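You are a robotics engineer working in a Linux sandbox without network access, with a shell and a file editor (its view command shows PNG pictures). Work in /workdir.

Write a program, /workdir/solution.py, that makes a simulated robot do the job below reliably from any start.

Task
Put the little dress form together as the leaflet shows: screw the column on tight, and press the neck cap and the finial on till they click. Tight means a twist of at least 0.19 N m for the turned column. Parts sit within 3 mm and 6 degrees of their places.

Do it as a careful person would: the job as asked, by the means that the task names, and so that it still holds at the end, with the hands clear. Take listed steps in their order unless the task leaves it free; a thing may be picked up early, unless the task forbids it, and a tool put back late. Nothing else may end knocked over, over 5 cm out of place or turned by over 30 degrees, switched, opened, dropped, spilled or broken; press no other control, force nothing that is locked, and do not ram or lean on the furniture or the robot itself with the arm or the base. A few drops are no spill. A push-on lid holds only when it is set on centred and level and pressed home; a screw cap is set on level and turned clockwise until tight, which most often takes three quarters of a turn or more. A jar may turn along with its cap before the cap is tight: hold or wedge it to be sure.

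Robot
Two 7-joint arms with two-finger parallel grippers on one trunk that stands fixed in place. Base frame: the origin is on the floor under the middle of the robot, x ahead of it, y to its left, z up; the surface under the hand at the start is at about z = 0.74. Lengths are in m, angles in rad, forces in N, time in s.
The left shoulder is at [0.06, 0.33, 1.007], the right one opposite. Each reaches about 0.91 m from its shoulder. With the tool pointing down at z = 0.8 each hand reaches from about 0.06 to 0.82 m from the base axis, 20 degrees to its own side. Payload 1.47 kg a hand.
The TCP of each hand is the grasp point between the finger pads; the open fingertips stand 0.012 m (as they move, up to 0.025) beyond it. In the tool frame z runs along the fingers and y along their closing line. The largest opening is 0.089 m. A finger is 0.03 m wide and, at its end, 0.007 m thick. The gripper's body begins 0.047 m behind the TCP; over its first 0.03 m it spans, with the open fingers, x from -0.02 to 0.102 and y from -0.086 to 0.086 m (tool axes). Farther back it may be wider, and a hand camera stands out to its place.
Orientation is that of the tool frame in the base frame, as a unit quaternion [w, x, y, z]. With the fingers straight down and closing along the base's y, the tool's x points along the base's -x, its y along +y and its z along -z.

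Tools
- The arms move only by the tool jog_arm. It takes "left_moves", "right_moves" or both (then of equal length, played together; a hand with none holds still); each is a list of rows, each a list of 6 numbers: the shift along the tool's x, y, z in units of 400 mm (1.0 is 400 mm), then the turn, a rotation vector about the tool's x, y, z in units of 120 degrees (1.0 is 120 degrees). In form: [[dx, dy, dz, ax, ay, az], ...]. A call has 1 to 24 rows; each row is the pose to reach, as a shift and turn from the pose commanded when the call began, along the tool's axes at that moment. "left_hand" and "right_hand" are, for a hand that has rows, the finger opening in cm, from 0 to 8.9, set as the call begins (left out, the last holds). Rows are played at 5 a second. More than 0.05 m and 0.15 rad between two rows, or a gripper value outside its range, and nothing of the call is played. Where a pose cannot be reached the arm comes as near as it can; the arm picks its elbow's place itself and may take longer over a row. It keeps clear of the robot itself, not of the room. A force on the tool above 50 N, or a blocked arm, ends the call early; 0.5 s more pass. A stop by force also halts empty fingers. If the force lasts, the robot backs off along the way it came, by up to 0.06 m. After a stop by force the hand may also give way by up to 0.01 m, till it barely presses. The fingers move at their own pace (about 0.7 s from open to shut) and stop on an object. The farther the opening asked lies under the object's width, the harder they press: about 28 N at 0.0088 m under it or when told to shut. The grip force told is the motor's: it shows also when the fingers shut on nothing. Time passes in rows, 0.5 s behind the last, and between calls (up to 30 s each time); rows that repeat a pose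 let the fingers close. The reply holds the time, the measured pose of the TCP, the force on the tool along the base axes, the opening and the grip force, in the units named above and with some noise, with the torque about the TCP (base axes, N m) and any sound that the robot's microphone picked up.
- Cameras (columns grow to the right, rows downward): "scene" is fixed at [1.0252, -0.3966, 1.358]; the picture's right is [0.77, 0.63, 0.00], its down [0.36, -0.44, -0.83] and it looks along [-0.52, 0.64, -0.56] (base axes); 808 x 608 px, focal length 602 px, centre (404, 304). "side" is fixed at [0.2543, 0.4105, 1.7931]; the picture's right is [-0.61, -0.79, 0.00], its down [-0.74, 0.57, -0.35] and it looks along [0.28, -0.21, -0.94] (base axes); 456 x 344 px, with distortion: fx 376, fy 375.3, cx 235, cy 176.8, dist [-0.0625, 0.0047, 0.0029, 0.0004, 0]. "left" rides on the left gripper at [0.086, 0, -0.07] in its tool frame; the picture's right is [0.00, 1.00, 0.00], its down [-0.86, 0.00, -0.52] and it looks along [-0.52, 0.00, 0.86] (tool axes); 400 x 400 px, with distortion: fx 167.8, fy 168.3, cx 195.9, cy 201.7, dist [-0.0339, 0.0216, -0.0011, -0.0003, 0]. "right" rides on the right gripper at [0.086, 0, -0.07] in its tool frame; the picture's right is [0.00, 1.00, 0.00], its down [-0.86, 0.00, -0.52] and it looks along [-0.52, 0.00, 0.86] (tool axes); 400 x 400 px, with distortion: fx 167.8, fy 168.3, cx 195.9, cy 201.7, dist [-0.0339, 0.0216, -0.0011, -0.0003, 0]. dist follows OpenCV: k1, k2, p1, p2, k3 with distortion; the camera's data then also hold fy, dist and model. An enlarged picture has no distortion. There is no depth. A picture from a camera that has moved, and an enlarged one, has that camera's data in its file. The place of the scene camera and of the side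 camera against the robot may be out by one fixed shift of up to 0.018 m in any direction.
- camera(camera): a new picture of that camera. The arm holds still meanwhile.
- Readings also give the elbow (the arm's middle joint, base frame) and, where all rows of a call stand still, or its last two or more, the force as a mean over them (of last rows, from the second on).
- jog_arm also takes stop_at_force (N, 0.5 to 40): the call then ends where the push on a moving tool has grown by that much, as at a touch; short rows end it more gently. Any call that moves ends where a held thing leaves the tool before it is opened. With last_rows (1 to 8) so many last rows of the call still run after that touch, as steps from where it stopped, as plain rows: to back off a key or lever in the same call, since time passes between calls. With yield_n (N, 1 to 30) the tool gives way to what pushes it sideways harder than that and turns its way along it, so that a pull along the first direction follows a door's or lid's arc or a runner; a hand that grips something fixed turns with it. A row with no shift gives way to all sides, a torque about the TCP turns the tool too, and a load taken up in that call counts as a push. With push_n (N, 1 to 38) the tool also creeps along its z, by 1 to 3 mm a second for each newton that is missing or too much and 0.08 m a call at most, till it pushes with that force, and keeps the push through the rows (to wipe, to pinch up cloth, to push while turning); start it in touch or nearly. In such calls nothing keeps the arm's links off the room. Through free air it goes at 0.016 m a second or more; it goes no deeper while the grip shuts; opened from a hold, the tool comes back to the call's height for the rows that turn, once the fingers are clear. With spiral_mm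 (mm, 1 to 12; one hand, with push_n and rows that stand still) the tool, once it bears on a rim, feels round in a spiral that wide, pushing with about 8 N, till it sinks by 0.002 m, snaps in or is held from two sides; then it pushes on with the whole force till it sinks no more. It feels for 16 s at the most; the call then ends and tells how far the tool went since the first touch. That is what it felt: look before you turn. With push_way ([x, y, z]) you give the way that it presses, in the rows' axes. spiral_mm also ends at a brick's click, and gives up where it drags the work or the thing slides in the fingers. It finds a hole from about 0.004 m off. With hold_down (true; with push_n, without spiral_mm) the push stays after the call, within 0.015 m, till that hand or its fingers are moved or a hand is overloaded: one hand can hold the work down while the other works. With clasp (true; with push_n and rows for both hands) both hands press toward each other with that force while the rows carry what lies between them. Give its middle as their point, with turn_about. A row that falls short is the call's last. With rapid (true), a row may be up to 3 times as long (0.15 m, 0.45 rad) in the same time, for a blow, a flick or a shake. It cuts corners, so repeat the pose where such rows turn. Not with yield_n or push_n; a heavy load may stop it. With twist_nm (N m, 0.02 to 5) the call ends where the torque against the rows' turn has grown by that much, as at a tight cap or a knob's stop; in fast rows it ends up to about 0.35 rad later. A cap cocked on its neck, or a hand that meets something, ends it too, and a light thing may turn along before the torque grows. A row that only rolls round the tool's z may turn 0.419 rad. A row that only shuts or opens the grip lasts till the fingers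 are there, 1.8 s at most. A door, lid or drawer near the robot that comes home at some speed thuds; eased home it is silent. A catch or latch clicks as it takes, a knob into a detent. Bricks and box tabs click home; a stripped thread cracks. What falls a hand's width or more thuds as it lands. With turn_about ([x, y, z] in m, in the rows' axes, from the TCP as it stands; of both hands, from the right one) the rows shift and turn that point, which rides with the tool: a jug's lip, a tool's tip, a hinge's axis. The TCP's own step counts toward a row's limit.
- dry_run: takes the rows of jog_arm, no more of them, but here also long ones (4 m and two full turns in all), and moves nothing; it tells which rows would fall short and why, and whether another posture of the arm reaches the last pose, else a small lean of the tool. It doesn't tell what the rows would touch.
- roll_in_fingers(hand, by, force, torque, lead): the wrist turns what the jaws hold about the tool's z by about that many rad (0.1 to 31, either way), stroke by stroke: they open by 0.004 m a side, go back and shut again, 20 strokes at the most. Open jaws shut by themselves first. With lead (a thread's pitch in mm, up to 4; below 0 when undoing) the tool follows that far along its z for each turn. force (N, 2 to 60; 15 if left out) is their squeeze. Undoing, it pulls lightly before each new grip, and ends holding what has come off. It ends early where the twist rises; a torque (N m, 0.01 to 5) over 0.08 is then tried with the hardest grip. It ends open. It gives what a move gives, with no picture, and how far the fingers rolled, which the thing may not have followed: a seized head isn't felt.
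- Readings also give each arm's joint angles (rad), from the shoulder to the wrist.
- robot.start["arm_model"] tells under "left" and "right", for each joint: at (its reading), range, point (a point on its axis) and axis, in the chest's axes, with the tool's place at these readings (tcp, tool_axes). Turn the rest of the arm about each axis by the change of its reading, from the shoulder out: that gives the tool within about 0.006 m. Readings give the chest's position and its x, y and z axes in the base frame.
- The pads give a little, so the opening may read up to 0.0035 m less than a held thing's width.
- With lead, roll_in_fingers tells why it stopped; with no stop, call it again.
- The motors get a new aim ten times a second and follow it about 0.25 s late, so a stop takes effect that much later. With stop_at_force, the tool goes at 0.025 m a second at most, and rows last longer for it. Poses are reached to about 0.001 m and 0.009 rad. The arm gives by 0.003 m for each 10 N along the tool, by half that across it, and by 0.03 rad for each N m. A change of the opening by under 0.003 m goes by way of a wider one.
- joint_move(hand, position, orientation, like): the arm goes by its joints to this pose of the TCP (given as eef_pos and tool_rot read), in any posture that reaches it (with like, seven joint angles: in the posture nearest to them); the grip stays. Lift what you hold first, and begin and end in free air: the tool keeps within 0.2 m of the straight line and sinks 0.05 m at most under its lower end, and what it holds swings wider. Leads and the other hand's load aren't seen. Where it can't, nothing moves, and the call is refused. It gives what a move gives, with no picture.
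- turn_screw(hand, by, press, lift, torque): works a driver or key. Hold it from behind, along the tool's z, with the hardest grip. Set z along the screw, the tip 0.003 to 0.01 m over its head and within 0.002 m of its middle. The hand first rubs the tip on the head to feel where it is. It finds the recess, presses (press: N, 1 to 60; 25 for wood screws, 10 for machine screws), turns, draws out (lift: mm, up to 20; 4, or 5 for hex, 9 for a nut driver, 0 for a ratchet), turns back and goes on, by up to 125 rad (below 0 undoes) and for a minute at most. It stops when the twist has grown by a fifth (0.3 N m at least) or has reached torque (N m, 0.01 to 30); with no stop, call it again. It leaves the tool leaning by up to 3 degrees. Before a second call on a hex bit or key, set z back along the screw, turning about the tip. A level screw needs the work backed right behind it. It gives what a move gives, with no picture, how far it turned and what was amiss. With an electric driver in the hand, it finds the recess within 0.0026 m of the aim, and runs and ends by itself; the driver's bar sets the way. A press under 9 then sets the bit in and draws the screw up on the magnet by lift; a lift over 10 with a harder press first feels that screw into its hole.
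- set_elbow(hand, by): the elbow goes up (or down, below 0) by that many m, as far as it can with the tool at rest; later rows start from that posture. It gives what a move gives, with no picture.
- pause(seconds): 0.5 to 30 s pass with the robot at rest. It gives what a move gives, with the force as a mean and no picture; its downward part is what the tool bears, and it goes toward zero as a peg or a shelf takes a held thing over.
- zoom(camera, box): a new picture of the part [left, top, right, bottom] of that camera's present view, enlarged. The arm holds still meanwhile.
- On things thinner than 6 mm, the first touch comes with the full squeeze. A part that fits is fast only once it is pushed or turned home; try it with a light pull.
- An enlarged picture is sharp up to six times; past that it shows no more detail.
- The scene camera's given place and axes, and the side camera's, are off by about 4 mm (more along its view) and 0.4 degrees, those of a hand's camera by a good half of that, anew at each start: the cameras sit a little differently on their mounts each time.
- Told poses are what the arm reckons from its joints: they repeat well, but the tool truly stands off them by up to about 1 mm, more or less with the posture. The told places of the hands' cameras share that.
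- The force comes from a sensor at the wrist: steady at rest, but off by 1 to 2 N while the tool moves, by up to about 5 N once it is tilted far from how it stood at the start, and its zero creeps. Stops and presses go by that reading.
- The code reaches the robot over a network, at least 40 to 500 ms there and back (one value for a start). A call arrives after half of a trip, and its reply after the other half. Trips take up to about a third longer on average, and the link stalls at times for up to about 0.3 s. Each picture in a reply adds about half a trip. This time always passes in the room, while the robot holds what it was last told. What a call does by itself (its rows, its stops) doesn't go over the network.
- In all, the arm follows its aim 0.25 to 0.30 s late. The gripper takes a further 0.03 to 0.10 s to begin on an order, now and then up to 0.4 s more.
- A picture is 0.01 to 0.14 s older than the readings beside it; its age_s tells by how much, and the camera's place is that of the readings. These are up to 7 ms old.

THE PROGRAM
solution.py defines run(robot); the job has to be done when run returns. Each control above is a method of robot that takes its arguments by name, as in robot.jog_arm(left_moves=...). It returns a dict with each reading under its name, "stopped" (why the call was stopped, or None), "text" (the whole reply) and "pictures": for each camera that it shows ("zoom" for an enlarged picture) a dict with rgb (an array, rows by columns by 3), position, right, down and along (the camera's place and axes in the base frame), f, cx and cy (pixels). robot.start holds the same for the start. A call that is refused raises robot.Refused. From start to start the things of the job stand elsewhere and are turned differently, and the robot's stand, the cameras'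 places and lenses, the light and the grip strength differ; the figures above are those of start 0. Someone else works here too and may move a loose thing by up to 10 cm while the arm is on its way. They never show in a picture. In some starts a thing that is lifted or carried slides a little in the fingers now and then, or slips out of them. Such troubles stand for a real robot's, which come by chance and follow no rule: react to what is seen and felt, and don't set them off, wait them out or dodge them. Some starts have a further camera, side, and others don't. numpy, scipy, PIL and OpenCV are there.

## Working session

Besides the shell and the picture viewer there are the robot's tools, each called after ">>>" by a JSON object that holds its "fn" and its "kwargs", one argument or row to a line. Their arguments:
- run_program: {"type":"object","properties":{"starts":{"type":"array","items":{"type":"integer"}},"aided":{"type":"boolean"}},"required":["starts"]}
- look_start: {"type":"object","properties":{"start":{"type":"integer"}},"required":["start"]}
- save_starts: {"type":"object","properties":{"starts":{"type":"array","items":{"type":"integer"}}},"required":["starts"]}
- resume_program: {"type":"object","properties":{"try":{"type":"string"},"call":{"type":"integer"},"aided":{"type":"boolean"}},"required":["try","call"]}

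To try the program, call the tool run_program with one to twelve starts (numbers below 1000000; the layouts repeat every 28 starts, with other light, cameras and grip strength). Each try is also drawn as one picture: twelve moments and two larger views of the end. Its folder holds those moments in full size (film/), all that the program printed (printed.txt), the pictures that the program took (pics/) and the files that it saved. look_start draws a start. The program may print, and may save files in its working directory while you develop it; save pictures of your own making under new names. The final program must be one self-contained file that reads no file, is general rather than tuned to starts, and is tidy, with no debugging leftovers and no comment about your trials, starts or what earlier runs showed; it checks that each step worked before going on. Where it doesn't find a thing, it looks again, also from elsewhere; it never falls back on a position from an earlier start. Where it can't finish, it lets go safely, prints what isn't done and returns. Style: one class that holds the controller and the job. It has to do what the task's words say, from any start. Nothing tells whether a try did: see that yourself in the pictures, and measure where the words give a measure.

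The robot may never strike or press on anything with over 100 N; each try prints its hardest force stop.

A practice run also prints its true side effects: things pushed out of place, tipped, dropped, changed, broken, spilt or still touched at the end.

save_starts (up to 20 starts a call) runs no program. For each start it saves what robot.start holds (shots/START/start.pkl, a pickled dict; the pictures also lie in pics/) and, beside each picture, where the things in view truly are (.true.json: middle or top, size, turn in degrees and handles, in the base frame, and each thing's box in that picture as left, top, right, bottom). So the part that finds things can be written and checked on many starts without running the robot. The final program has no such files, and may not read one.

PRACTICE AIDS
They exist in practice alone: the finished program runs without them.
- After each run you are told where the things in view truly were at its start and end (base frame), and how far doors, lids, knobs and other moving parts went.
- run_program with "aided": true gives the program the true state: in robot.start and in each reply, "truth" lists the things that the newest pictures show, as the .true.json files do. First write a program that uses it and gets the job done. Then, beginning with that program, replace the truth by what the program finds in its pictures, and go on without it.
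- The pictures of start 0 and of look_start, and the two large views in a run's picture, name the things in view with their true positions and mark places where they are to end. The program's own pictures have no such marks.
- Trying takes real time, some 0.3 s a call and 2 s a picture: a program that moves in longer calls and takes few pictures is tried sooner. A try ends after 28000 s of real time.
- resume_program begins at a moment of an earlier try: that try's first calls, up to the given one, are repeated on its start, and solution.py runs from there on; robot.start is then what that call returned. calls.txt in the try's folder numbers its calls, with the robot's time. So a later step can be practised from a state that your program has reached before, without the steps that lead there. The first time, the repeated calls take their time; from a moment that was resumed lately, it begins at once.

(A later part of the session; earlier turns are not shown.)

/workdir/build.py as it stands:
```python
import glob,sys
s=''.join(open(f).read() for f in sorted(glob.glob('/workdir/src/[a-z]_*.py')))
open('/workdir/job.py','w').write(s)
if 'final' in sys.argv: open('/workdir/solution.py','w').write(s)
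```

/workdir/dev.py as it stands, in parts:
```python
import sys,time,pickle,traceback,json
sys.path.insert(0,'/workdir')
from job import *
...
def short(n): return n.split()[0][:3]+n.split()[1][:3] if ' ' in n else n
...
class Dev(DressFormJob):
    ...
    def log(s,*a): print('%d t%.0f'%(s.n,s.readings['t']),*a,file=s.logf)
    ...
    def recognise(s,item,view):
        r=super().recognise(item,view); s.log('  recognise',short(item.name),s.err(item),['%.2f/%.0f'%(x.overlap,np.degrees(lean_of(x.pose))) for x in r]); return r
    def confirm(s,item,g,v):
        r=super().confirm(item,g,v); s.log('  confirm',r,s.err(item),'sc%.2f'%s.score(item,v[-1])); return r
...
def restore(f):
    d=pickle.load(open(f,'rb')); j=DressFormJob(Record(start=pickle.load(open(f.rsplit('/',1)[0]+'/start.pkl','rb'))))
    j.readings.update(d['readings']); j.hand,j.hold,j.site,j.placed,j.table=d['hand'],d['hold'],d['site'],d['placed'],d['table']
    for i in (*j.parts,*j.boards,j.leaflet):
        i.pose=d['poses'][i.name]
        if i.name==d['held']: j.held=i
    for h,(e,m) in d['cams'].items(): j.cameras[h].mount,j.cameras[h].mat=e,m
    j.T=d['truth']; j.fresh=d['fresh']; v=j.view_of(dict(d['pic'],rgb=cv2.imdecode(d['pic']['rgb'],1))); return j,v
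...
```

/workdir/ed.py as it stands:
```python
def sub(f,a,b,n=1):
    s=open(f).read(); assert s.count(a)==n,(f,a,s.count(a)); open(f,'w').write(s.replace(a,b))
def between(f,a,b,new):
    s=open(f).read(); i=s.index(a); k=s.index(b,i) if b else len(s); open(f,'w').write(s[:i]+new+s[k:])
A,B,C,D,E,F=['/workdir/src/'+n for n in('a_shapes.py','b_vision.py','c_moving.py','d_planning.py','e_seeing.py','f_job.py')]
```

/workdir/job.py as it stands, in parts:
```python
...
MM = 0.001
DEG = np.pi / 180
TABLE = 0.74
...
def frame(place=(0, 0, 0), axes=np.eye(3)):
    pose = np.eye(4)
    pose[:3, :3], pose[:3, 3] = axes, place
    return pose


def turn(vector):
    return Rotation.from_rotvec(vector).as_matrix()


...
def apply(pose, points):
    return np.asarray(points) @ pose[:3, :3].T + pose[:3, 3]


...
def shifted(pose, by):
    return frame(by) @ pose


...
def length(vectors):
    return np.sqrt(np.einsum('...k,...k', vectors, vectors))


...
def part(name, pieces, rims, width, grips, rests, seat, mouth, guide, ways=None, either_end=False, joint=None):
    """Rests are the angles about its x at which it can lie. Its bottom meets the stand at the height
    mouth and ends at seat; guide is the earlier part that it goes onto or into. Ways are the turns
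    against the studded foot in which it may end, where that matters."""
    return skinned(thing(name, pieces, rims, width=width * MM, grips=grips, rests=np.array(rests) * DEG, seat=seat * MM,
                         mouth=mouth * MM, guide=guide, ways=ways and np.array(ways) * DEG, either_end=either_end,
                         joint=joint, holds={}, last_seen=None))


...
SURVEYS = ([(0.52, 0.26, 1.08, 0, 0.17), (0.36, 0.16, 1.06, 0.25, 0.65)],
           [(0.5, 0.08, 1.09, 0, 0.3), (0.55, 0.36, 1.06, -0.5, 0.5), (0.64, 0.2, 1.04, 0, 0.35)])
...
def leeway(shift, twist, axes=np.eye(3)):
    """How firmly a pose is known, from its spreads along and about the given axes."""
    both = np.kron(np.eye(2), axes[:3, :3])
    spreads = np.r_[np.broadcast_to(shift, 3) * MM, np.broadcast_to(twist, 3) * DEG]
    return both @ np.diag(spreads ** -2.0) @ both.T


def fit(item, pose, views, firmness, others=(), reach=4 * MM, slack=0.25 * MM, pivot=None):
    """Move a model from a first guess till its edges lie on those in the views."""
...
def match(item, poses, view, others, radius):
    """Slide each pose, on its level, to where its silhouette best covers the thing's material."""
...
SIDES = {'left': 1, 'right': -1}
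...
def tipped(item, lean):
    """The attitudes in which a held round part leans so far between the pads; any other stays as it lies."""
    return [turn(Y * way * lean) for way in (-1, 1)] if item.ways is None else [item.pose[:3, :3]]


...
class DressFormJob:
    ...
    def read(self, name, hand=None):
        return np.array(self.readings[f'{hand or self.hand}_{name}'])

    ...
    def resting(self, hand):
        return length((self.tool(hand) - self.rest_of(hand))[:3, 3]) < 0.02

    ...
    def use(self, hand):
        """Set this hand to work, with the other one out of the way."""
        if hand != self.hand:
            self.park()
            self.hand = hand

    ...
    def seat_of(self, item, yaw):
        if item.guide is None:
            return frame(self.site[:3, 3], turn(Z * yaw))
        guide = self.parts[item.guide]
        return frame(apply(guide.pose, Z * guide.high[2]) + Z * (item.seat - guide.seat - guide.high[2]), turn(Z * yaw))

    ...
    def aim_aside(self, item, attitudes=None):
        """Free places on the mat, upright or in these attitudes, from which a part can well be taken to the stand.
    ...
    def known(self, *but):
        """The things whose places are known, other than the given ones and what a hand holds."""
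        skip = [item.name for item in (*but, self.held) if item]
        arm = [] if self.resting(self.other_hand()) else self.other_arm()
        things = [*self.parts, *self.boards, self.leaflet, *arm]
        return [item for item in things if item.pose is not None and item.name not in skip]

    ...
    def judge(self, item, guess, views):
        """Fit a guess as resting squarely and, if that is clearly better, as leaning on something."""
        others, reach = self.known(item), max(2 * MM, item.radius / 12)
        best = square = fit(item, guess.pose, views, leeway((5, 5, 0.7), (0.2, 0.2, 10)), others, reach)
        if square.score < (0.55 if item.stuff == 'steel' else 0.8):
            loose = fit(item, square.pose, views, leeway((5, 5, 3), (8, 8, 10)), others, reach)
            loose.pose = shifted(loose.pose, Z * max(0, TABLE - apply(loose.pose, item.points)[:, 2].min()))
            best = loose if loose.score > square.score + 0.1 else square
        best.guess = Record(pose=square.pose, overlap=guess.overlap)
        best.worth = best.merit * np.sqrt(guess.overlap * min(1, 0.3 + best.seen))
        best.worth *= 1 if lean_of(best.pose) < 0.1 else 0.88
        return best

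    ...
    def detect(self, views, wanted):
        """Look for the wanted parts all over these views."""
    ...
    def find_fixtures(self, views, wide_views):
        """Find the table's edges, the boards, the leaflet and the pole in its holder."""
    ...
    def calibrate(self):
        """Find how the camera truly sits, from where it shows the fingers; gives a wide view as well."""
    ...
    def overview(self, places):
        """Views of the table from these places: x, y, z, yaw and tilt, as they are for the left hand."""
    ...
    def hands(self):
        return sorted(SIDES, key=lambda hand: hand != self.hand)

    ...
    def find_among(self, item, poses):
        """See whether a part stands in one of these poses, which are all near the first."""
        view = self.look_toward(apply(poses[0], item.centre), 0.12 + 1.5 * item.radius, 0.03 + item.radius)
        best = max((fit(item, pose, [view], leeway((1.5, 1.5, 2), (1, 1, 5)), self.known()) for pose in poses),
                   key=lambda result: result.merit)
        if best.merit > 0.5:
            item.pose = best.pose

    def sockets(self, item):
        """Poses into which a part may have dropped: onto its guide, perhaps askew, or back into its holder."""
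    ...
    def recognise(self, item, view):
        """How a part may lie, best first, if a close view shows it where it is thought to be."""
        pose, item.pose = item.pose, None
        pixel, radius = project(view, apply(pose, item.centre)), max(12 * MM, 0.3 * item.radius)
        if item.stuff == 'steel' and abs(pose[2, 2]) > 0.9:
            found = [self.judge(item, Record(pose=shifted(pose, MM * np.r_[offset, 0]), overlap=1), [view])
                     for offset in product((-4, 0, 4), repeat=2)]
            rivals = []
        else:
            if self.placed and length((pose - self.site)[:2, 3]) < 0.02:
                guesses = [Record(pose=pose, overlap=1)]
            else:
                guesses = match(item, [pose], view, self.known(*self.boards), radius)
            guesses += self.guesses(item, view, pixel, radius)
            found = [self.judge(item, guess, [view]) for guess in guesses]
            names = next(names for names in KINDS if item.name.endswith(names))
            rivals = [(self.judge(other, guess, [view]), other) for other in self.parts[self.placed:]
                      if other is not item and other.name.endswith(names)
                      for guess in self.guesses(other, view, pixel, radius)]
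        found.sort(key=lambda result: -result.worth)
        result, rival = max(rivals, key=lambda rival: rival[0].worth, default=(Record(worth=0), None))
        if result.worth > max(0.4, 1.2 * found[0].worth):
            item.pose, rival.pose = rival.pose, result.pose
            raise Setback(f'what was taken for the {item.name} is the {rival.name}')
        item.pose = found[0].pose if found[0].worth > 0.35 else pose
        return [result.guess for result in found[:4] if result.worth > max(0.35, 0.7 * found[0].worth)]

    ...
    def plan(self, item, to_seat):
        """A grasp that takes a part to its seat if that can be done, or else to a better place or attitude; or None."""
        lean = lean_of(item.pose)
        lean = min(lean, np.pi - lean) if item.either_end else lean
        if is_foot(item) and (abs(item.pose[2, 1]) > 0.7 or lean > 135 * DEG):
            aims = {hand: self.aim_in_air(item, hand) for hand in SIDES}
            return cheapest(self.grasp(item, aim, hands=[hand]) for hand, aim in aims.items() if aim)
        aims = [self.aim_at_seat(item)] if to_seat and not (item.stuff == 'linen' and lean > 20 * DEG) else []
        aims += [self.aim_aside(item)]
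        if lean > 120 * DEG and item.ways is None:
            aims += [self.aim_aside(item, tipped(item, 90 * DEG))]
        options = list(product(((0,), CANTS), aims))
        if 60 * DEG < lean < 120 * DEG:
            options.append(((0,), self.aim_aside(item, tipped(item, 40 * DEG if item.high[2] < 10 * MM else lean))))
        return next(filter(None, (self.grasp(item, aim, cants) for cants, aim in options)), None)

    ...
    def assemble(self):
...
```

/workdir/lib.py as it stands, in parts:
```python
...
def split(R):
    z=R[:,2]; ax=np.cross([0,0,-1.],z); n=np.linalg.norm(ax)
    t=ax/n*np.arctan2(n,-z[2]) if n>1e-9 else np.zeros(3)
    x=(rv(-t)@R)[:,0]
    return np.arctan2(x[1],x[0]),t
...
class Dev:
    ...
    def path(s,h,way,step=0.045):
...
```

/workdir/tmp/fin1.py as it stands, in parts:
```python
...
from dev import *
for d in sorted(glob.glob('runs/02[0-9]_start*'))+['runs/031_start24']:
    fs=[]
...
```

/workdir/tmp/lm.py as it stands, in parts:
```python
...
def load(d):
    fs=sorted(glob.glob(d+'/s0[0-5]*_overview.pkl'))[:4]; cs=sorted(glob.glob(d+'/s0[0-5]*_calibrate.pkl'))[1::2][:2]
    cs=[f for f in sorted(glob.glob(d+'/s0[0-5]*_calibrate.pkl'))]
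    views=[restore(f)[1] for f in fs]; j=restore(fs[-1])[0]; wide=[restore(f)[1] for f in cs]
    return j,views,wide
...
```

```bash
cd /workdir && export OMP_NUM_THREADS=1 OPENBLAS_NUM_THREADS=1 && cat > tmp/e52.py <<'EOF'
import sys; sys.path.insert(0,'/workdir')
from ed import *
sub(F,"aims += [self.aim_aside(item, tipped(item, 90 * DEG))]","aims += [self.aim_aside(item, tipped(item, 100 * DEG))]")
sub(E,"""            loose.pose = shifted(loose.pose, Z * max(0, TABLE - apply(loose.pose, item.points)[:, 2].min()))
            best = loose if loose.score > square.score + 0.1 else square
        best.guess = Record(pose=square.pose, overlap=guess.overlap)
""","""            best = loose if loose.score > square.score + 0.1 else square
        best.guess = Record(pose=square.pose, overlap=guess.overlap)
        best.pose = shifted(best.pose, Z * max(0, TABLE - apply(best.pose, item.points)[:, 2].min()))
""")
sub(E,'''        """How a part may lie, best first, if a close view shows it where it is thought to be."""''',
'''        """How a part may lie, best first, if a close view shows it where it is thought to be.

        What two views have settled before is not lightly given up for what this one suggests.
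        """''')
sub(E,"""        found.sort(key=lambda result: -result.worth)
""","""        trusted = found[0] if pose is item.confirmed else None
        found.sort(key=lambda result: -result.worth * (1.5 if result is trusted else 1))
""")
sub(E,"""        item.pose = best.pose
        return same
""","""        item.pose = item.confirmed = best.pose
        return same
""")
sub(A,"holds={}, last_seen=None))","holds={}, last_seen=None, confirmed=None))")
EOF
python tmp/e52.py && python build.py && grep -n pause runs/034_start112/calls.txt | tail -7; ls shots | tr '\n' ' '
cat >> dev.py <<'EOF'
def rebuilt(robot,start,site,yaw,placed,cls=Dev):
    now=robot.start; robot.start=pickle.load(open(f'/workdir/shots/{start}/start.pkl','rb')); j=cls(robot); J.print=j.log
    j.readings.update(now); j.site=frame((*site,TABLE),turn(Z*yaw*DEG))
    for p in j.parts[:placed]: p.pose=j.seat_of(p,yaw*DEG+np.pi/2*(p is j.parts[1])); j.placed+=1
    j.tight=placed>4; keep=j.parts[4].pose; views,wide=[],[]
    j.hand=next((h for h in SIDES if not j.resting(h)),'left')
    for hand in j.hands():
        j.use(hand); wide.append(j.calibrate()); views+=j.overview(SURVEYS[0])
    j.find_fixtures(views,wide)
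    if placed>4: j.parts[4].pose=keep
    j.detect(views,[i for i in j.parts[placed:] if i.stuff!='steel']); return j
EOF
cat > solution.py <<'EOF'
import sys; sys.path.insert(0,'/workdir')
from dev import *
def run(robot):
    j=rebuilt(robot,112,(0.641,0.124),60,7)
    j.assemble(); print(j.placed,j.notes)
EOF
```

```text
274:274 462.1 s pause
341:341 576.5 s pause
546:546 974.9 s pause
562:562 1006.6 s pause
590:590 1054.8 s pause
604:604 1080.7 s pause
624:624 1116.5 s pause
0 1 10 11 12 13 2 3 4 5 6 7 8 9 
```

>>> {"fn": "save_starts", "kwargs": {
  "starts": [112]
}}

```text
shots/112: start.pkl, pics/000_scene.true.json, pics/000_right.true.json, pics/000_left.true.json, pics/000_side.true.json
```

>>> {"fn": "resume_program", "kwargs": {
  "try": "034_start112",
  "call": 546,
  "aided": true
}}

```text
start 112: the program ran to its end; ended at 1231 s after 160 calls; force stops 0; side effects: none; picture: runs/036_start112/film.png
truly, at the start (base frame, m): studded foot middle [0.681, 0.013, 0.761], turned 43.0 degrees; cross foot middle [0.438, 0.033, 0.751], turned -139.0 degrees; brass rosette middle [0.65, 0.372, 0.751], turned -21.0 degrees; steel pole middle [0.609, 0.341, 0.794], turned -92.0 degrees; brass sleeve middle [0.473, 0.124, 0.751], turned 74.0 degrees; linen torso middle [0.596, -0.116, 0.823], turned 106.0 degrees; turned column middle [0.487, 0.437, 0.766], turned 79.0 degrees; neck cap middle [0.717, -0.109, 0.75], turned -139.0 degrees; brass finial middle [0.526, 0.024, 0.755], turned 125.0 degrees; stand parts board middle [0.544, 0.278, 0.755], turned -92.0 degrees; torso board middle [0.538, -0.185, 0.75], turned -106.0 degrees; leaflet middle [0.826, 0.339, 0.873], turned -78.0 degrees
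truly, at the end (base frame, m): studded foot middle [0.641, 0.124, 0.761], turned 60.0 degrees; cross foot middle [0.641, 0.124, 0.751], turned 150.0 degrees; brass rosette middle [0.641, 0.124, 0.767], turned -135.0 degrees; steel pole middle [0.642, 0.124, 0.846], turned -113.0 degrees; brass sleeve middle [0.642, 0.124, 0.835], turned 79.0 degrees; linen torso middle [0.641, 0.125, 0.921], turned -120.0 degrees; turned column middle [0.641, 0.124, 0.798], turned 56.0 degrees; neck cap middle [0.642, 0.125, 0.996], turned -137.0 degrees; brass finial middle [0.642, 0.125, 1.014], turned 135.0 degrees
9 []
```

```bash
cd /workdir && cut -c1-170 $(ls -d runs/*_start112 | tail -1)/log.txt | grep -v joints
```

```text
39 t1017 plan neccap right mat c5.2 tilt52 roll-3 tip [8.1 0.0 8.2] cpu1
43 t1031   recognise neccap e[0.6 0.3 -0.4] t1.1/180 ['0.84/0', '0.94/180', '0.94/180', '0.90/46']
43 t1031 plan neccap left seat c1.7 tilt8 roll1 tip [-0.8 0.0 8.7] cpu0
43 t1031 plan neccap left seat c1.7 tilt8 roll1 tip [-0.8 0.0 8.7] cpu0
52 t1052   recognise neccap e[0.2 0.6 -0.3] t2.3/180 ['0.83/1', '0.82/0', '0.93/180', '0.90/46']
52 t1052 plan neccap left seat c1.4 tilt10 roll-5 tip [-0.8 0.0 8.7] cpu0
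54 t1055   confirm False e[-0.1 0.5 -0.5] t180.0/180 sc0.47
54 t1055 plan neccap left mat c5.3 tilt53 roll-3 tip [8.1 0.0 8.2] cpu1
58 t1061   recognise neccap e[-0.2 0.2 -0.5] t180.0/180 ['0.93/180', '0.85/0', '0.93/180', '0.91/46']
58 t1061 plan neccap left mat c5.3 tilt53 roll-3 tip [8.1 0.0 8.2] cpu1
60 t1067   wrist jog_arm left [-0.12  0.62  0.02] [-0.13 -0.17  0.01] z0.97
64 t1071   confirm True e[-0.2 0.4 -0.5] t180.0/180 sc0.46
74 t1085   hold w27.5 f28 d [-0.7 0.1 0.7] r0.0 e[-0.2 -0.1 -0.6] t179.9/180 sc0.90
78 t1093   wrist jog_arm left [-0.1  -0.13 -0.02] [-0.06  0.24 -0.04] z0.97
83 t1101   hold w27.5 f28 d [-0.0 0.0 0.3] r0.0 e[-0.7 -0.1 -1.2] t99.8/100 sc0.66
89 t1113 plan neccap left seat c5.2 tilt55 roll-2 tip [4.2 0.0 10.4] cpu0
92 t1121   wrist jog_arm left [-0.01  0.36 -0.03] [ 0.69 -0.17 -0.61] z0.81
93 t1121   recognise neccap e[-0.6 0.5 -0.1] t90.0/91 ['0.85/90', '0.68/100']
93 t1121 plan neccap left seat c4.9 tilt53 roll-1 tip [-4.3 0.0 3.8] cpu0
99 t1130   confirm True e[-0.7 0.5 -0.1] t90.0/91 sc0.47
108 t1142   hold w27.5 f28 d [-0.5 0.1 0.3] r0.1 e[-0.8 0.3 -0.7] t90.1/91 sc0.55
112 t1150   wrist jog_arm left [-0.17 -0.16  0.12] [-0.15  0.1   0.1 ] z1.08
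116 t1157   guide lintor True d [0.7 1.6 -0.8] e[0.6 0.6 -0.8] t0.2/0 y0.5 sc0.58
120 t1163   hold w27.5 f28 d [-0.0 0.0 0.3] r2.0 e[-0.0 1.1 -1.3] t2.1/1 sc0.77
120 t1163   guide lintor True d [-0.1 0.1 -0.3] e[0.6 0.7 -1.2] t0.2/0 y0.6 sc0.44
124 t1170   feel 4 True above1.6 off [0.6 -0.3] F [-0.1  1.   0.5]
125 t1173   ! jog_arm left {'stop_at_force': 18} heard: snap F [-1.   1.4 13.1]
125 t1173   feel 18 False above0.1 off [1.1 -0.5] F [-1.   1.4 13.1]
129 t1180 plan brafin left seat c1.3 tilt8 roll3 tip [-1.0 0.0 12.6] cpu0
133 t1189   recognise brafin e[-0.5 0.9 0.3] t0.0/0 ['0.94/0', '0.94/0']
133 t1189 plan brafin left seat c1.3 tilt8 roll7 tip [-1.0 0.0 12.6] cpu0
136 t1192   confirm True e[-0.5 0.7 0.3] t0.0/0 sc0.57
146 t1207   hold w17.7 f28 d [0.1 0.1 1.5] r0.0 e[-0.8 0.8 -1.9] t0.1/0 sc0.86
149 t1212   guide neccap True d [2.0 1.0 -0.0] e[-0.2 0.5 -0.7] t0.0/0 sc0.90
153 t1217   hold w17.7 f28 d [0.1 0.0 -0.1] r0.0 e[-0.4 0.5 -1.6] t0.1/0 sc0.71
153 t1217   guide neccap True d [-0.0 -0.2 0.1] e[-0.2 0.4 -0.6] t0.0/0 sc0.60
155 t1221   ! jog_arm left {'stop_at_force': 4} heard: snap F [ 0.2  0.6 -1.4]
155 t1221   feel 4 True above-0.6 off [0.4 -0.5] F [ 0.2  0.6 -1.4]
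160 t1230 The dress form is together.
```

```bash
cd /workdir && export OMP_NUM_THREADS=1 OPENBLAS_NUM_THREADS=1 && python build.py final && cp solution.py tmp/final_v10.py && cp -r src tmp/src_v10 && cat > tmp/conf1.py <<'EOF'
import sys,glob,re,collections; sys.path.insert(0,'/workdir')
from dev import *
R=collections.defaultdict(list); t0=time.time()
for d in ['runs/036_start112','runs/031_start24']+sorted(glob.glob('runs/02[5-9]_start*'))[::-1]:
    if time.time()-t0>450: break
    try: L=open(d+'/log.txt').read().splitlines()
    except OSError: continue
    last=None
    for l in L:
        m=re.match(r'(\d+) t\d+ +recognise (\w+)',l)
        if m: last=int(m.group(1)),m.group(2)
        m=re.match(r'(\d+) t\d+ +confirm',l)
        if m and last:
            try:
                j,v=restore(f'{d}/s{last[0]:03d}_approach.pkl'); j2,v2=restore(f'{d}/s{int(m.group(1)):03d}_approach.pkl')
                it=next(i for i in j.parts if short(i.name)==last[1]); g=j.recognise(it,v); j.confirm(it,g,[v,v2])
                sc=fit(it,it.pose,[v2],leeway(0.5,0.5),j.known(it),1.5*MM).score
                e=(apply(it.pose,it.centre)-j2.T[it.name]['centre'])*1000
                R[last[1]].append((sc,length(e[:2]),e[2]))
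            except Exception as e: print(d,last,repr(e)[:80])
for k,v in R.items():
    v=np.array(v); print(k,len(v),'lowest',np.sort(v[:,0])[:4].round(2),'median %.2f'%np.median(v[:,0]),'xy max %.1f'%v[:,1].max(),'z %.1f..%.1f'%(v[:,2].min(),v[:,2].max()))
EOF
timeout 560 python tmp/conf1.py
```

```text
neccap 22 lowest [0.56 0.57 0.65 0.65] median 0.75 xy max 1.5 z -1.2..1.5
brafin 12 lowest [0.75 0.76 0.79 0.8 ] median 0.86 xy max 1.4 z -0.5..1.4
stufoo 15 lowest [0.77 0.79 0.82 0.84] median 0.86 xy max 1.7 z -0.2..0.1
crofoo 17 lowest [0.79 0.85 0.86 0.87] median 0.90 xy max 1.7 z -3.3..2.1
braros 18 lowest [0.79 0.79 0.81 0.81] median 0.86 xy max 1.5 z -0.4..1.7
turcol 20 lowest [0.51 0.52 0.55 0.56] median 0.62 xy max 1.4 z -1.4..0.9
stepol 18 lowest [0.35 0.42 0.44 0.72] median 0.77 xy max 10.6 z -7.0..1.1
brasle 13 lowest [0.86 0.86 0.86 0.86] median 0.88 xy max 1.6 z 0.0..0.2
lintor 15 lowest [0.49 0.51 0.51 0.55] median 0.57 xy max 1.3 z -0.7..1.8
```

>>> {"fn": "run_program", "kwargs": {
  "starts": [124,125,126,127,128,129,130,131,132,133,134,135]
}}

```text
start 124: the program ran to its end; ended at 1037 s after 530 calls; force stops 0; side effects: none; picture: runs/037_start124/film.png
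truly, at the start (base frame, m): studded foot middle [0.636, -0.002, 0.761], turned -95.0 degrees; cross foot middle [0.813, 0.016, 0.751], turned 27.0 degrees; brass rosette middle [0.696, 0.364, 0.744], turned -70.0 degrees; steel pole middle [0.711, 0.283, 0.794], turned -88.0 degrees; brass sleeve middle [0.51, -0.008, 0.751], turned -51.0 degrees; linen torso middle [0.634, -0.35, 0.823], turned 1.0 degrees; turned column middle [0.691, -0.132, 0.766], turned 95.0 degrees; neck cap middle [0.72, -0.33, 0.75], turned -138.0 degrees; brass finial middle [0.783, -0.174, 0.755], turned 80.0 degrees; torso board middle [0.649, -0.267, 0.75], turned -97.0 degrees; stand parts board middle [0.651, 0.216, 0.755], turned -88.0 degrees
truly, at the end (base frame, m): studded foot middle [0.593, -0.052, 0.761], turned 14.0 degrees; cross foot middle [0.593, -0.052, 0.751], turned 104.0 degrees; brass rosette middle [0.593, -0.053, 0.767], turned -103.0 degrees; steel pole middle [0.593, -0.053, 0.846], turned 150.0 degrees; brass sleeve middle [0.593, -0.053, 0.835], turned -46.0 degrees; linen torso middle [0.594, -0.053, 0.921], turned 13.0 degrees; turned column middle [0.593, -0.052, 0.798], turned 88.0 degrees; neck cap middle [0.594, -0.052, 0.996], turned -93.0 degrees; brass finial middle [0.594, -0.052, 1.014], turned 98.0 degrees
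Setback: the studded foot slipped out of the fingers.
Setback: the steel pole slipped out of the fingers.
Setback: there is no way to take the steel pole.
The dress form is together.

start 125: the program ran to its end; ended at 746 s after 416 calls; force stops 0; side effects: none; picture: runs/037_start125/film.png
truly, at the start (base frame, m): studded foot middle [0.546, 0.114, 0.761], turned -48.0 degrees; cross foot middle [0.699, 0.417, 0.751], turned -89.0 degrees; brass rosette middle [0.724, 0.147, 0.744], turned 142.0 degrees; steel pole middle [0.633, 0.387, 0.794], turned -90.0 degrees; brass sleeve middle [0.663, 0.054, 0.751], turned -73.0 degrees; linen torso middle [0.661, -0.088, 0.823], turned 92.0 degrees; turned column middle [0.479, 0.451, 0.766], turned -1.0 degrees; neck cap middle [0.755, -0.08, 0.75], turned 5.0 degrees; brass finial middle [0.603, -0.148, 0.763], turned 80.0 degrees; torso board middle [0.626, -0.153, 0.75], turned -92.0 degrees; stand parts board middle [0.57, 0.322, 0.755], turned -90.0 degrees
truly, at the end (base frame, m): studded foot middle [0.541, 0.021, 0.761], turned -121.0 degrees; cross foot middle [0.541, 0.021, 0.751], turned -31.0 degrees; brass rosette middle [0.54, 0.021, 0.767], turned 115.0 degrees; steel pole middle [0.541, 0.021, 0.846], turned -120.0 degrees; brass sleeve middle [0.541, 0.021, 0.835], turned -80.0 degrees; linen torso middle [0.541, 0.02, 0.921], turned 60.0 degrees; turned column middle [0.541, 0.021, 0.798], turned -59.0 degrees; neck cap middle [0.541, 0.02, 0.996], turned 10.0 degrees; brass finial middle [0.541, 0.02, 1.014], turned 96.0 degrees
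The dress form is together.

start 126: the program ran to its end; ended at 752 s after 418 calls; force stops 0; side effects: none; picture: runs/037_start126/film.png
truly, at the start (base frame, m): studded foot middle [0.652, 0.096, 0.761], turned -145.0 degrees; cross foot middle [0.553, 0.323, 0.756], turned 52.0 degrees; brass rosette middle [0.773, 0.319, 0.752], turned 23.0 degrees; steel pole middle [0.759, 0.417, 0.794], turned -91.0 degrees; brass sleeve middle [0.554, 0.23, 0.751], turned -37.0 degrees; linen torso middle [0.624, -0.116, 0.823], turned -132.0 degrees; turned column middle [0.692, 0.213, 0.766], turned -44.0 degrees; neck cap middle [0.537, -0.142, 0.75], turned 137.0 degrees; brass finial middle [0.779, -0.104, 0.755], turned 14.0 degrees; torso board middle [0.673, -0.147, 0.75], turned -90.0 degrees
truly, at the end (base frame, m): studded foot middle [0.56, 0.03, 0.761], turned -138.0 degrees; cross foot middle [0.56, 0.03, 0.751], turned -46.0 degrees; brass rosette middle [0.56, 0.031, 0.767], turned 38.0 degrees; steel pole middle [0.56, 0.029, 0.846], turned -117.0 degrees; brass sleeve middle [0.56, 0.029, 0.835], turned -60.0 degrees; linen torso middle [0.561, 0.03, 0.921], turned -140.0 degrees; turned column middle [0.56, 0.03, 0.798], turned -91.0 degrees; neck cap middle [0.561, 0.029, 0.996], turned 156.0 degrees; brass finial middle [0.561, 0.029, 1.014], turned 26.0 degrees
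The dress form is together.

start 127: the program ran to its end; ended at 781 s after 405 calls; force stops 0; side effects: none; picture: runs/037_start127/film.png
truly, at the start (base frame, m): studded foot middle [0.626, 0.073, 0.761], turned 1.0 degrees; cross foot middle [0.666, 0.424, 0.756], turned -108.0 degrees; brass rosette middle [0.596, -0.063, 0.744], turned 129.0 degrees; steel pole middle [0.672, 0.331, 0.794], turned -90.0 degrees; brass sleeve middle [0.685, 0.281, 0.759], turned 102.0 degrees; linen torso middle [0.481, -0.152, 0.815], turned 54.0 degrees; turned column middle [0.558, 0.442, 0.766], turned -35.0 degrees; neck cap middle [0.533, 0.019, 0.75], turned -34.0 degrees; brass finial middle [0.748, -0.014, 0.755], turned 29.0 degrees; stand parts board middle [0.61, 0.265, 0.755], turned -90.0 degrees; torso board middle [0.62, -0.205, 0.75], turned -90.0 degrees
truly, at the end (base frame, m): studded foot middle [0.641, 0.099, 0.761], turned 45.0 degrees; cross foot middle [0.641, 0.099, 0.751], turned 135.0 degrees; brass rosette middle [0.641, 0.1, 0.767], turned 149.0 degrees; steel pole middle [0.571, 0.156, 0.75], turned -77.0 degrees; brass sleeve middle [0.685, 0.281, 0.759], turned 102.0 degrees; linen torso middle [0.532, 0.465, 0.815], turned 120.0 degrees; turned column middle [0.641, 0.099, 0.798], turned -80.0 degrees; neck cap middle [0.533, 0.019, 0.75], turned -34.0 degrees; brass finial middle [0.748, -0.014, 0.755], turned 29.0 degrees
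Setback: the linen torso was in the way of the studded foot.
Setback: the steel pole slipped out of the fingers.
Setback: there is no way to take the steel pole.
Setback: the steel pole is not where it was seen.
Setback: the steel pole is not where it was seen.
Setback: the steel pole is not where it was seen.
Setback: the steel pole is not where it was seen.
Setback: the steel pole is not where it was seen.
Not done: steel pole, brass sleeve, linen torso, neck cap, brass finial.

start 128: the program ran to its end; ended at 680 s after 410 calls; force stops 0; side effects: none; picture: runs/037_start128/film.png
truly, at the start (base frame, m): studded foot middle [0.527, -0.055, 0.761], turned -145.0 degrees; cross foot middle [0.418, 0.066, 0.751], turned 100.0 degrees; brass rosette middle [0.415, 0.262, 0.744], turned -12.0 degrees; steel pole middle [0.628, 0.325, 0.794], turned -89.0 degrees; brass sleeve middle [0.503, 0.176, 0.759], turned -1.0 degrees; linen torso middle [0.794, -0.116, 0.815], turned 157.0 degrees; turned column middle [0.628, 0.167, 0.774], turned 74.0 degrees; neck cap middle [0.558, -0.175, 0.758], turned 103.0 degrees; brass finial middle [0.623, -0.349, 0.755], turned 20.0 degrees; torso board middle [0.563, -0.212, 0.75], turned -89.0 degrees; stand parts board middle [0.566, 0.258, 0.755], turned -89.0 degrees; leaflet middle [0.822, 0.347, 0.873], turned -90.0 degrees
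truly, at the end (base frame, m): studded foot middle [0.521, -0.02, 0.761], turned -154.0 degrees; cross foot middle [0.521, -0.02, 0.751], turned 119.0 degrees; brass rosette middle [0.522, -0.021, 0.767], turned -91.0 degrees; steel pole middle [0.522, -0.02, 0.846], turned -124.0 degrees; brass sleeve middle [0.522, -0.02, 0.835], turned -12.0 degrees; linen torso middle [0.522, -0.02, 0.921], turned -154.0 degrees; turned column middle [0.521, -0.02, 0.798], turned 29.0 degrees; neck cap middle [0.523, -0.02, 0.996], turned 109.0 degrees; brass finial middle [0.523, -0.02, 1.014], turned 42.0 degrees
The dress form is together.

start 129: the program ran to its end; ended at 769 s after 401 calls; force stops 0; side effects: none; picture: runs/037_start129/film.png
truly, at the start (base frame, m): studded foot middle [0.549, -0.019, 0.761], turned 153.0 degrees; cross foot middle [0.524, 0.347, 0.756], turned 61.0 degrees; brass rosette middle [0.577, 0.196, 0.752], turned -51.0 degrees; steel pole middle [0.652, 0.275, 0.794], turned -87.0 degrees; brass sleeve middle [0.733, 0.217, 0.751], turned -168.0 degrees; linen torso middle [0.803, 0.004, 0.815], turned 135.0 degrees; turned column middle [0.705, -0.077, 0.766], turned 18.0 degrees; neck cap middle [0.494, -0.334, 0.75], turned -105.0 degrees; brass finial middle [0.766, -0.211, 0.755], turned 2.0 degrees; stand parts board middle [0.593, 0.206, 0.755], turned -87.0 degrees; torso board middle [0.625, -0.235, 0.75], turned -91.0 degrees
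truly, at the end (base frame, m): studded foot middle [0.547, -0.019, 0.761], turned 151.0 degrees; cross foot middle [0.547, -0.018, 0.751], turned 63.0 degrees; brass rosette middle [0.547, -0.019, 0.767], turned -60.0 degrees; steel pole middle [0.547, -0.019, 0.846], turned -107.0 degrees; brass sleeve middle [0.547, -0.019, 0.835], turned 166.0 degrees; linen torso middle [0.548, -0.019, 0.921], turned 152.0 degrees; turned column middle [0.547, -0.019, 0.798], turned 4.0 degrees; neck cap middle [0.547, -0.02, 0.996], turned -82.0 degrees; brass finial middle [0.547, -0.02, 1.014], turned 20.0 degrees
The dress form is together.

start 130: the program ran to its end; ended at 737 s after 450 calls; force stops 0; side effects: none; picture: runs/037_start130/film.png
truly, at the start (base frame, m): studded foot middle [0.714, -0.067, 0.761], turned -173.0 degrees; cross foot middle [0.608, 0.155, 0.757], turned -130.0 degrees; brass rosette middle [0.661, 0.284, 0.752], turned 25.0 degrees; steel pole middle [0.775, 0.269, 0.794], turned -94.0 degrees; brass sleeve middle [0.735, 0.342, 0.751], turned -40.0 degrees; linen torso middle [0.834, 0.029, 0.815], turned 80.0 degrees; turned column middle [0.682, 0.003, 0.766], turned 134.0 degrees; neck cap middle [0.612, -0.173, 0.75], turned 84.0 degrees; brass finial middle [0.73, -0.204, 0.763], turned -96.0 degrees; stand parts board middle [0.709, 0.207, 0.755], turned -94.0 degrees
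truly, at the end (base frame, m): studded foot middle [0.607, -0.005, 0.761], turned -138.0 degrees; cross foot middle [0.607, -0.005, 0.751], turned 135.0 degrees; brass rosette middle [0.608, -0.005, 0.767], turned -26.0 degrees; steel pole middle [0.607, -0.005, 0.846], turned -12.0 degrees; brass sleeve middle [0.607, -0.005, 0.835], turned -74.0 degrees; linen torso middle [0.607, -0.006, 0.921], turned 41.0 degrees; turned column middle [0.607, -0.005, 0.798], turned 125.0 degrees; neck cap middle [0.607, -0.005, 0.996], turned 120.0 degrees; brass finial middle [0.607, -0.005, 1.014], turned -71.0 degrees
Setback: the steel pole slipped out of the fingers.
The dress form is together.

start 131: the program ran to its end; ended at 751 s after 453 calls; force stops 0; side effects: none; picture: runs/037_start131/film.png
truly, at the start (base frame, m): studded foot middle [0.519, -0.069, 0.761], turned 115.0 degrees; cross foot middle [0.677, 0.093, 0.751], turned 8.0 degrees; brass rosette middle [0.8, 0.356, 0.744], turned -129.0 degrees; steel pole middle [0.712, 0.371, 0.794], turned -88.0 degrees; brass sleeve middle [0.696, 0.024, 0.751], turned -15.0 degrees; linen torso middle [0.524, 0.101, 0.815], turned 14.0 degrees; turned column middle [0.652, 0.156, 0.766], turned 65.0 degrees; neck cap middle [0.746, -0.113, 0.75], turned -30.0 degrees; brass finial middle [0.576, 0.035, 0.755], turned -166.0 degrees; stand parts board middle [0.652, 0.303, 0.755], turned -88.0 degrees; torso board middle [0.668, -0.202, 0.75], turned -96.0 degrees
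truly, at the end (base frame, m): studded foot middle [0.584, -0.071, 0.761], turned 72.0 degrees; cross foot middle [0.584, -0.071, 0.751], turned 164.0 degrees; brass rosette middle [0.584, -0.071, 0.767], turned 176.0 degrees; steel pole middle [0.584, -0.071, 0.846], turned -120.0 degrees; brass sleeve middle [0.584, -0.071, 0.835], turned -18.0 degrees; linen torso middle [0.585, -0.071, 0.921], turned 71.0 degrees; turned column middle [0.584, -0.071, 0.798], turned 29.0 degrees; neck cap middle [0.584, -0.07, 0.996], turned -56.0 degrees; brass finial middle [0.584, -0.07, 1.014], turned 127.0 degrees
Setback: the studded foot slipped out of the fingers.
The dress form is together.

start 132: the program ran to its end; ended at 754 s after 458 calls; force stops 0; side effects: none; picture: runs/037_start132/film.png
truly, at the start (base frame, m): studded foot middle [0.479, -0.215, 0.761], turned -86.0 degrees; cross foot middle [0.594, -0.053, 0.751], turned -79.0 degrees; brass rosette middle [0.689, 0.306, 0.744], turned -163.0 degrees; steel pole middle [0.672, 0.231, 0.794], turned -90.0 degrees; brass sleeve middle [0.528, 0.259, 0.759], turned 95.0 degrees; linen torso middle [0.595, -0.224, 0.823], turned -15.0 degrees; turned column middle [0.654, 0.116, 0.774], turned -107.0 degrees; neck cap middle [0.749, -0.268, 0.75], turned -131.0 degrees; brass finial middle [0.682, -0.289, 0.763], turned 173.0 degrees; torso board middle [0.628, -0.292, 0.75], turned -92.0 degrees; stand parts board middle [0.61, 0.165, 0.755], turned -90.0 degrees
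truly, at the end (base frame, m): studded foot middle [0.511, -0.1, 0.761], turned 46.0 degrees; cross foot middle [0.552, 0.404, 0.751], turned 0.0 degrees; brass rosette middle [0.689, 0.306, 0.744], turned -163.0 degrees; steel pole middle [0.672, 0.231, 0.794], turned -90.0 degrees; brass sleeve middle [0.528, 0.259, 0.759], turned 95.0 degrees; linen torso middle [0.595, -0.224, 0.823], turned -15.0 degrees; turned column middle [0.654, 0.116, 0.774], turned -107.0 degrees; neck cap middle [0.749, -0.268, 0.75], turned -131.0 degrees; brass finial middle [0.682, -0.289, 0.763], turned 173.0 degrees
Setback: the stand has shifted.
Setback: the stand has shifted.
Setback: the stand has shifted.
Setback: the stand has shifted.
Setback: the stand has shifted.
Setback: the stand has shifted.
Setback: the stand has shifted.
Not done: screwing the column tight, cross foot, brass rosette, turned column, steel pole, brass sleeve, linen torso, neck cap, brass finial.

start 133: the program ran to its end; ended at 793 s after 459 calls; force stops 0; side effects: none; picture: runs/037_start133/film.png
truly, at the start (base frame, m): studded foot middle [0.738, -0.117, 0.761], turned -147.0 degrees; cross foot middle [0.518, -0.14, 0.751], turned -136.0 degrees; brass rosette middle [0.476, -0.028, 0.744], turned 37.0 degrees; steel pole middle [0.633, 0.215, 0.794], turned -90.0 degrees; brass sleeve middle [0.699, -0.031, 0.751], turned -113.0 degrees; linen torso middle [0.541, -0.491, 0.815], turned -14.0 degrees; turned column middle [0.672, 0.015, 0.766], turned -9.0 degrees; neck cap middle [0.586, -0.409, 0.758], turned -130.0 degrees; brass finial middle [0.649, -0.243, 0.755], turned -83.0 degrees; stand parts board middle [0.571, 0.149, 0.755], turned -90.0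 degrees; torso board middle [0.617, -0.369, 0.75], turned -90.0 degrees
truly, at the end (base frame, m): studded foot middle [0.568, -0.027, 0.761], turned -135.0 degrees; cross foot middle [0.568, -0.027, 0.751], turned 135.0 degrees; brass rosette middle [0.568, -0.027, 0.767], turned 59.0 degrees; steel pole middle [0.568, -0.027, 0.846], turned -114.0 degrees; brass sleeve middle [0.568, -0.027, 0.835], turned -104.0 degrees; linen torso middle [0.568, -0.027, 0.921], turned 43.0 degrees; turned column middle [0.568, -0.027, 0.798], turned -8.0 degrees; neck cap middle [0.568, -0.027, 0.996], turned -135.0 degrees; brass finial middle [0.568, -0.027, 1.014], turned -67.0 degrees
Setback: the neck cap is not where it was seen.
The dress form is together.

start 134: the program ran to its end; ended at 735 s after 417 calls; force stops 0; side effects: none; picture: runs/037_start134/film.png
truly, at the start (base frame, m): studded foot middle [0.717, -0.158, 0.761], turned 149.0 degrees; cross foot middle [0.405, 0.026, 0.751], turned 89.0 degrees; brass rosette middle [0.579, 0.19, 0.752], turned -55.0 degrees; steel pole middle [0.656, 0.229, 0.794], turned -93.0 degrees; brass sleeve middle [0.538, 0.345, 0.751], turned -97.0 degrees; linen torso middle [0.446, -0.465, 0.815], turned -59.0 degrees; turned column middle [0.588, -0.115, 0.766], turned -65.0 degrees; neck cap middle [0.529, -0.1, 0.75], turned -60.0 degrees; brass finial middle [0.456, -0.35, 0.755], turned 28.0 degrees; stand parts board middle [0.591, 0.166, 0.755], turned -93.0 degrees; torso board middle [0.557, -0.298, 0.75], turned -88.0 degrees
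truly, at the end (base frame, m): studded foot middle [0.584, -0.013, 0.761], turned -137.0 degrees; cross foot middle [0.584, -0.013, 0.751], turned -45.0 degrees; brass rosette middle [0.584, -0.012, 0.767], turned -59.0 degrees; steel pole middle [0.584, -0.013, 0.846], turned -114.0 degrees; brass sleeve middle [0.584, -0.013, 0.835], turned -135.0 degrees; linen torso middle [0.585, -0.013, 0.921], turned 45.0 degrees; turned column middle [0.584, -0.013, 0.798], turned -80.0 degrees; neck cap middle [0.585, -0.013, 0.996], turned -129.0 degrees; brass finial middle [0.585, -0.013, 1.014], turned 82.0 degrees
The dress form is together.

start 135: the program ran to its end; ended at 812 s after 465 calls; force stops 0; side effects: none; picture: runs/037_start135/film.png
truly, at the start (base frame, m): studded foot middle [0.73, -0.059, 0.761], turned 96.0 degrees; cross foot middle [0.708, 0.375, 0.751], turned -34.0 degrees; brass rosette middle [0.57, 0.085, 0.744], turned 2.0 degrees; steel pole middle [0.722, 0.281, 0.794], turned -90.0 degrees; brass sleeve middle [0.622, -0.03, 0.751], turned 47.0 degrees; linen torso middle [0.549, -0.008, 0.815], turned -99.0 degrees; turned column middle [0.676, 0.001, 0.766], turned 146.0 degrees; neck cap middle [0.739, -0.298, 0.75], turned -62.0 degrees; brass finial middle [0.645, -0.166, 0.763], turned 86.0 degrees; torso board middle [0.659, -0.254, 0.75], turned -100.0 degrees; stand parts board middle [0.66, 0.215, 0.755], turned -90.0 degrees
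truly, at the end (base frame, m): studded foot middle [0.559, -0.019, 0.761], turned 43.0 degrees; cross foot middle [0.559, -0.019, 0.751], turned -44.0 degrees; brass rosette middle [0.56, -0.019, 0.767], turned 67.0 degrees; steel pole middle [0.559, -0.019, 0.846], turned -118.0 degrees; brass sleeve middle [0.56, -0.019, 0.835], turned -22.0 degrees; linen torso middle [0.559, -0.019, 0.921], turned -137.0 degrees; turned column middle [0.559, -0.019, 0.798], turned 121.0 degrees; neck cap middle [0.559, -0.019, 0.996], turned -25.0 degrees; brass finial middle [0.559, -0.019, 1.014], turned 102.0 degrees
The dress form is together.
```

```bash
cd /workdir && python - <<'EOF'
import glob,cv2,numpy as np
def mont(d,sel,S=256):
    fs=sorted(glob.glob(d+'/pics/*_zoom.png'),key=lambda f:int(f.split('/')[-1].split('_')[0]))[sel]
    return [cv2.putText(cv2.resize(cv2.imread(f),(S,S),interpolation=cv2.INTER_AREA),f.split('/')[-1].split('_')[0],(3,16),0,0.6,(0,0,255),2) for f in fs]
ims=mont('runs/037_start132',slice(26,38))
cv2.imwrite('tmp/a.png',np.vstack([np.hstack(ims[i:i+6]) for i in (0,6)]))
fs=sorted(glob.glob('runs/037_start127/pics/*_zoom.png'),key=lambda f:int(f.split('/')[-1].split('_')[0]))
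print([int(f.split('/')[-1].split('_')[0]) for f in fs[-40:]])
ims=mont('runs/037_start127',slice(-18,None))
cv2.imwrite('tmp/b.png',np.vstack([np.hstack(ims[i:i+6]) for i in (0,6,12)]))
EOF
grep -n pause runs/037_start127/calls.txt | tr '\n' ' '
```

```text
[134, 139, 149, 152, 156, 164, 167, 173, 183, 186, 190, 201, 205, 214, 220, 240, 257, 260, 345, 348, 359, 368, 376, 379, 386, 390, 397, 400, 403, 406, 414, 417, 420, 423, 430, 433, 436, 440, 447, 450]
199:199 342.2 s pause 322:322 617.0 s pause 329:329 652.5 s pause 339:339 672.0 s pause 349:349 693.6 s pause 365:365 719.0 s pause 381:381 743.4 s pause 397:397 767.8 s pause 
```

View /workdir/tmp/a.png

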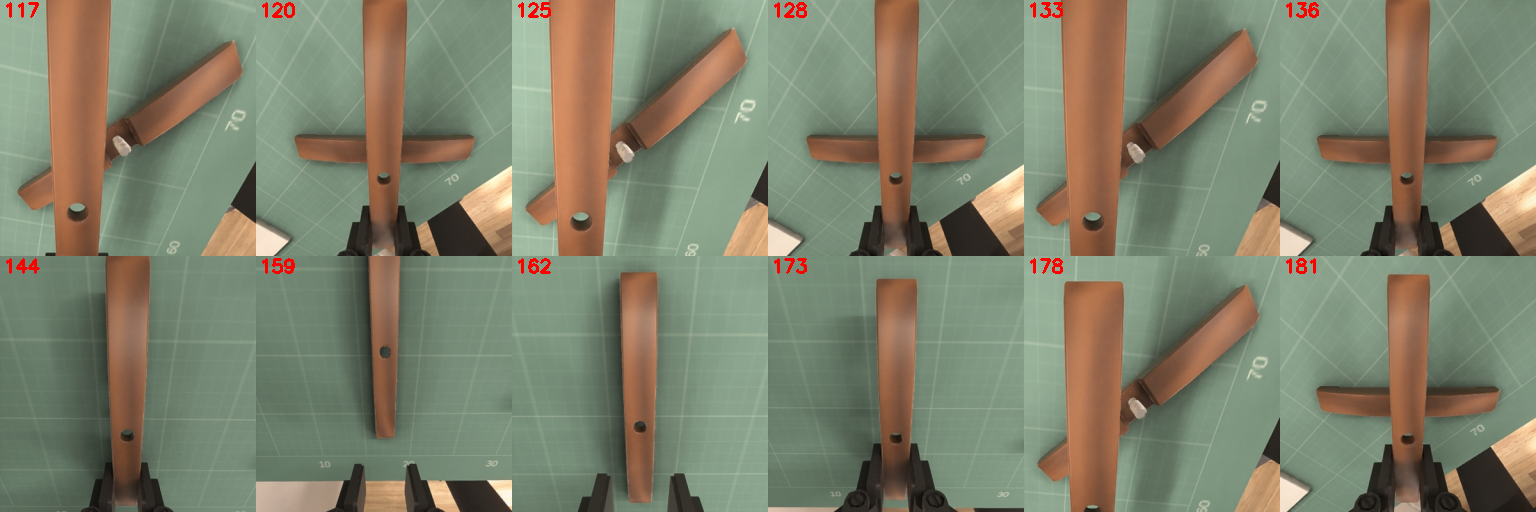

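View /workdir/tmp/b.png

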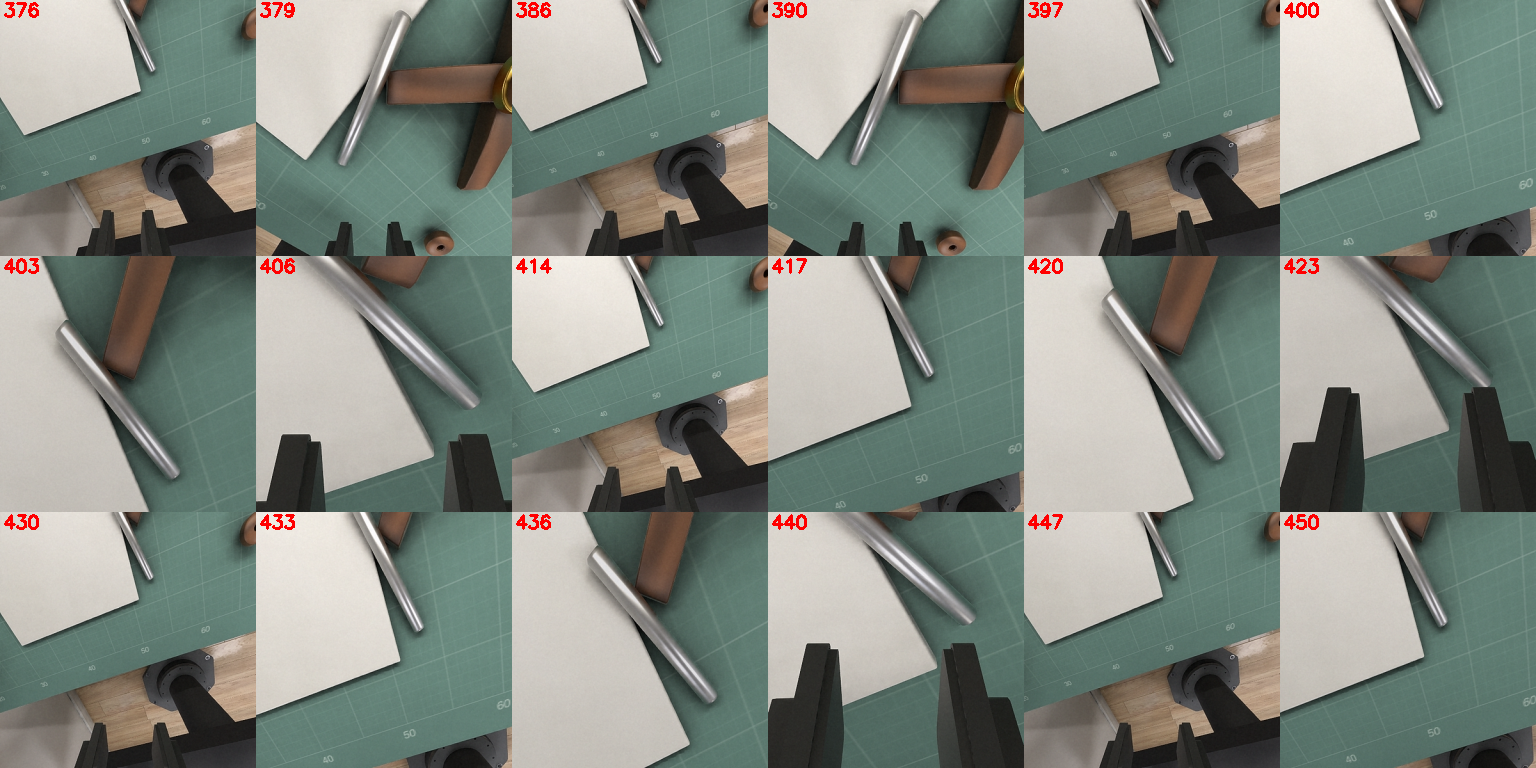

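```bash
cd /workdir && cat > solution.py <<'EOF'
import sys; sys.path.insert(0,'/workdir')
from dev import *
import dev
class Short(Dev):
    def advance(s):
        if s.placed>=2 or len(s.notes)>=1: raise KeyboardInterrupt
        super().advance()
def run(robot): dev.run(robot,Short)
EOF
```

```text
(no output)
```

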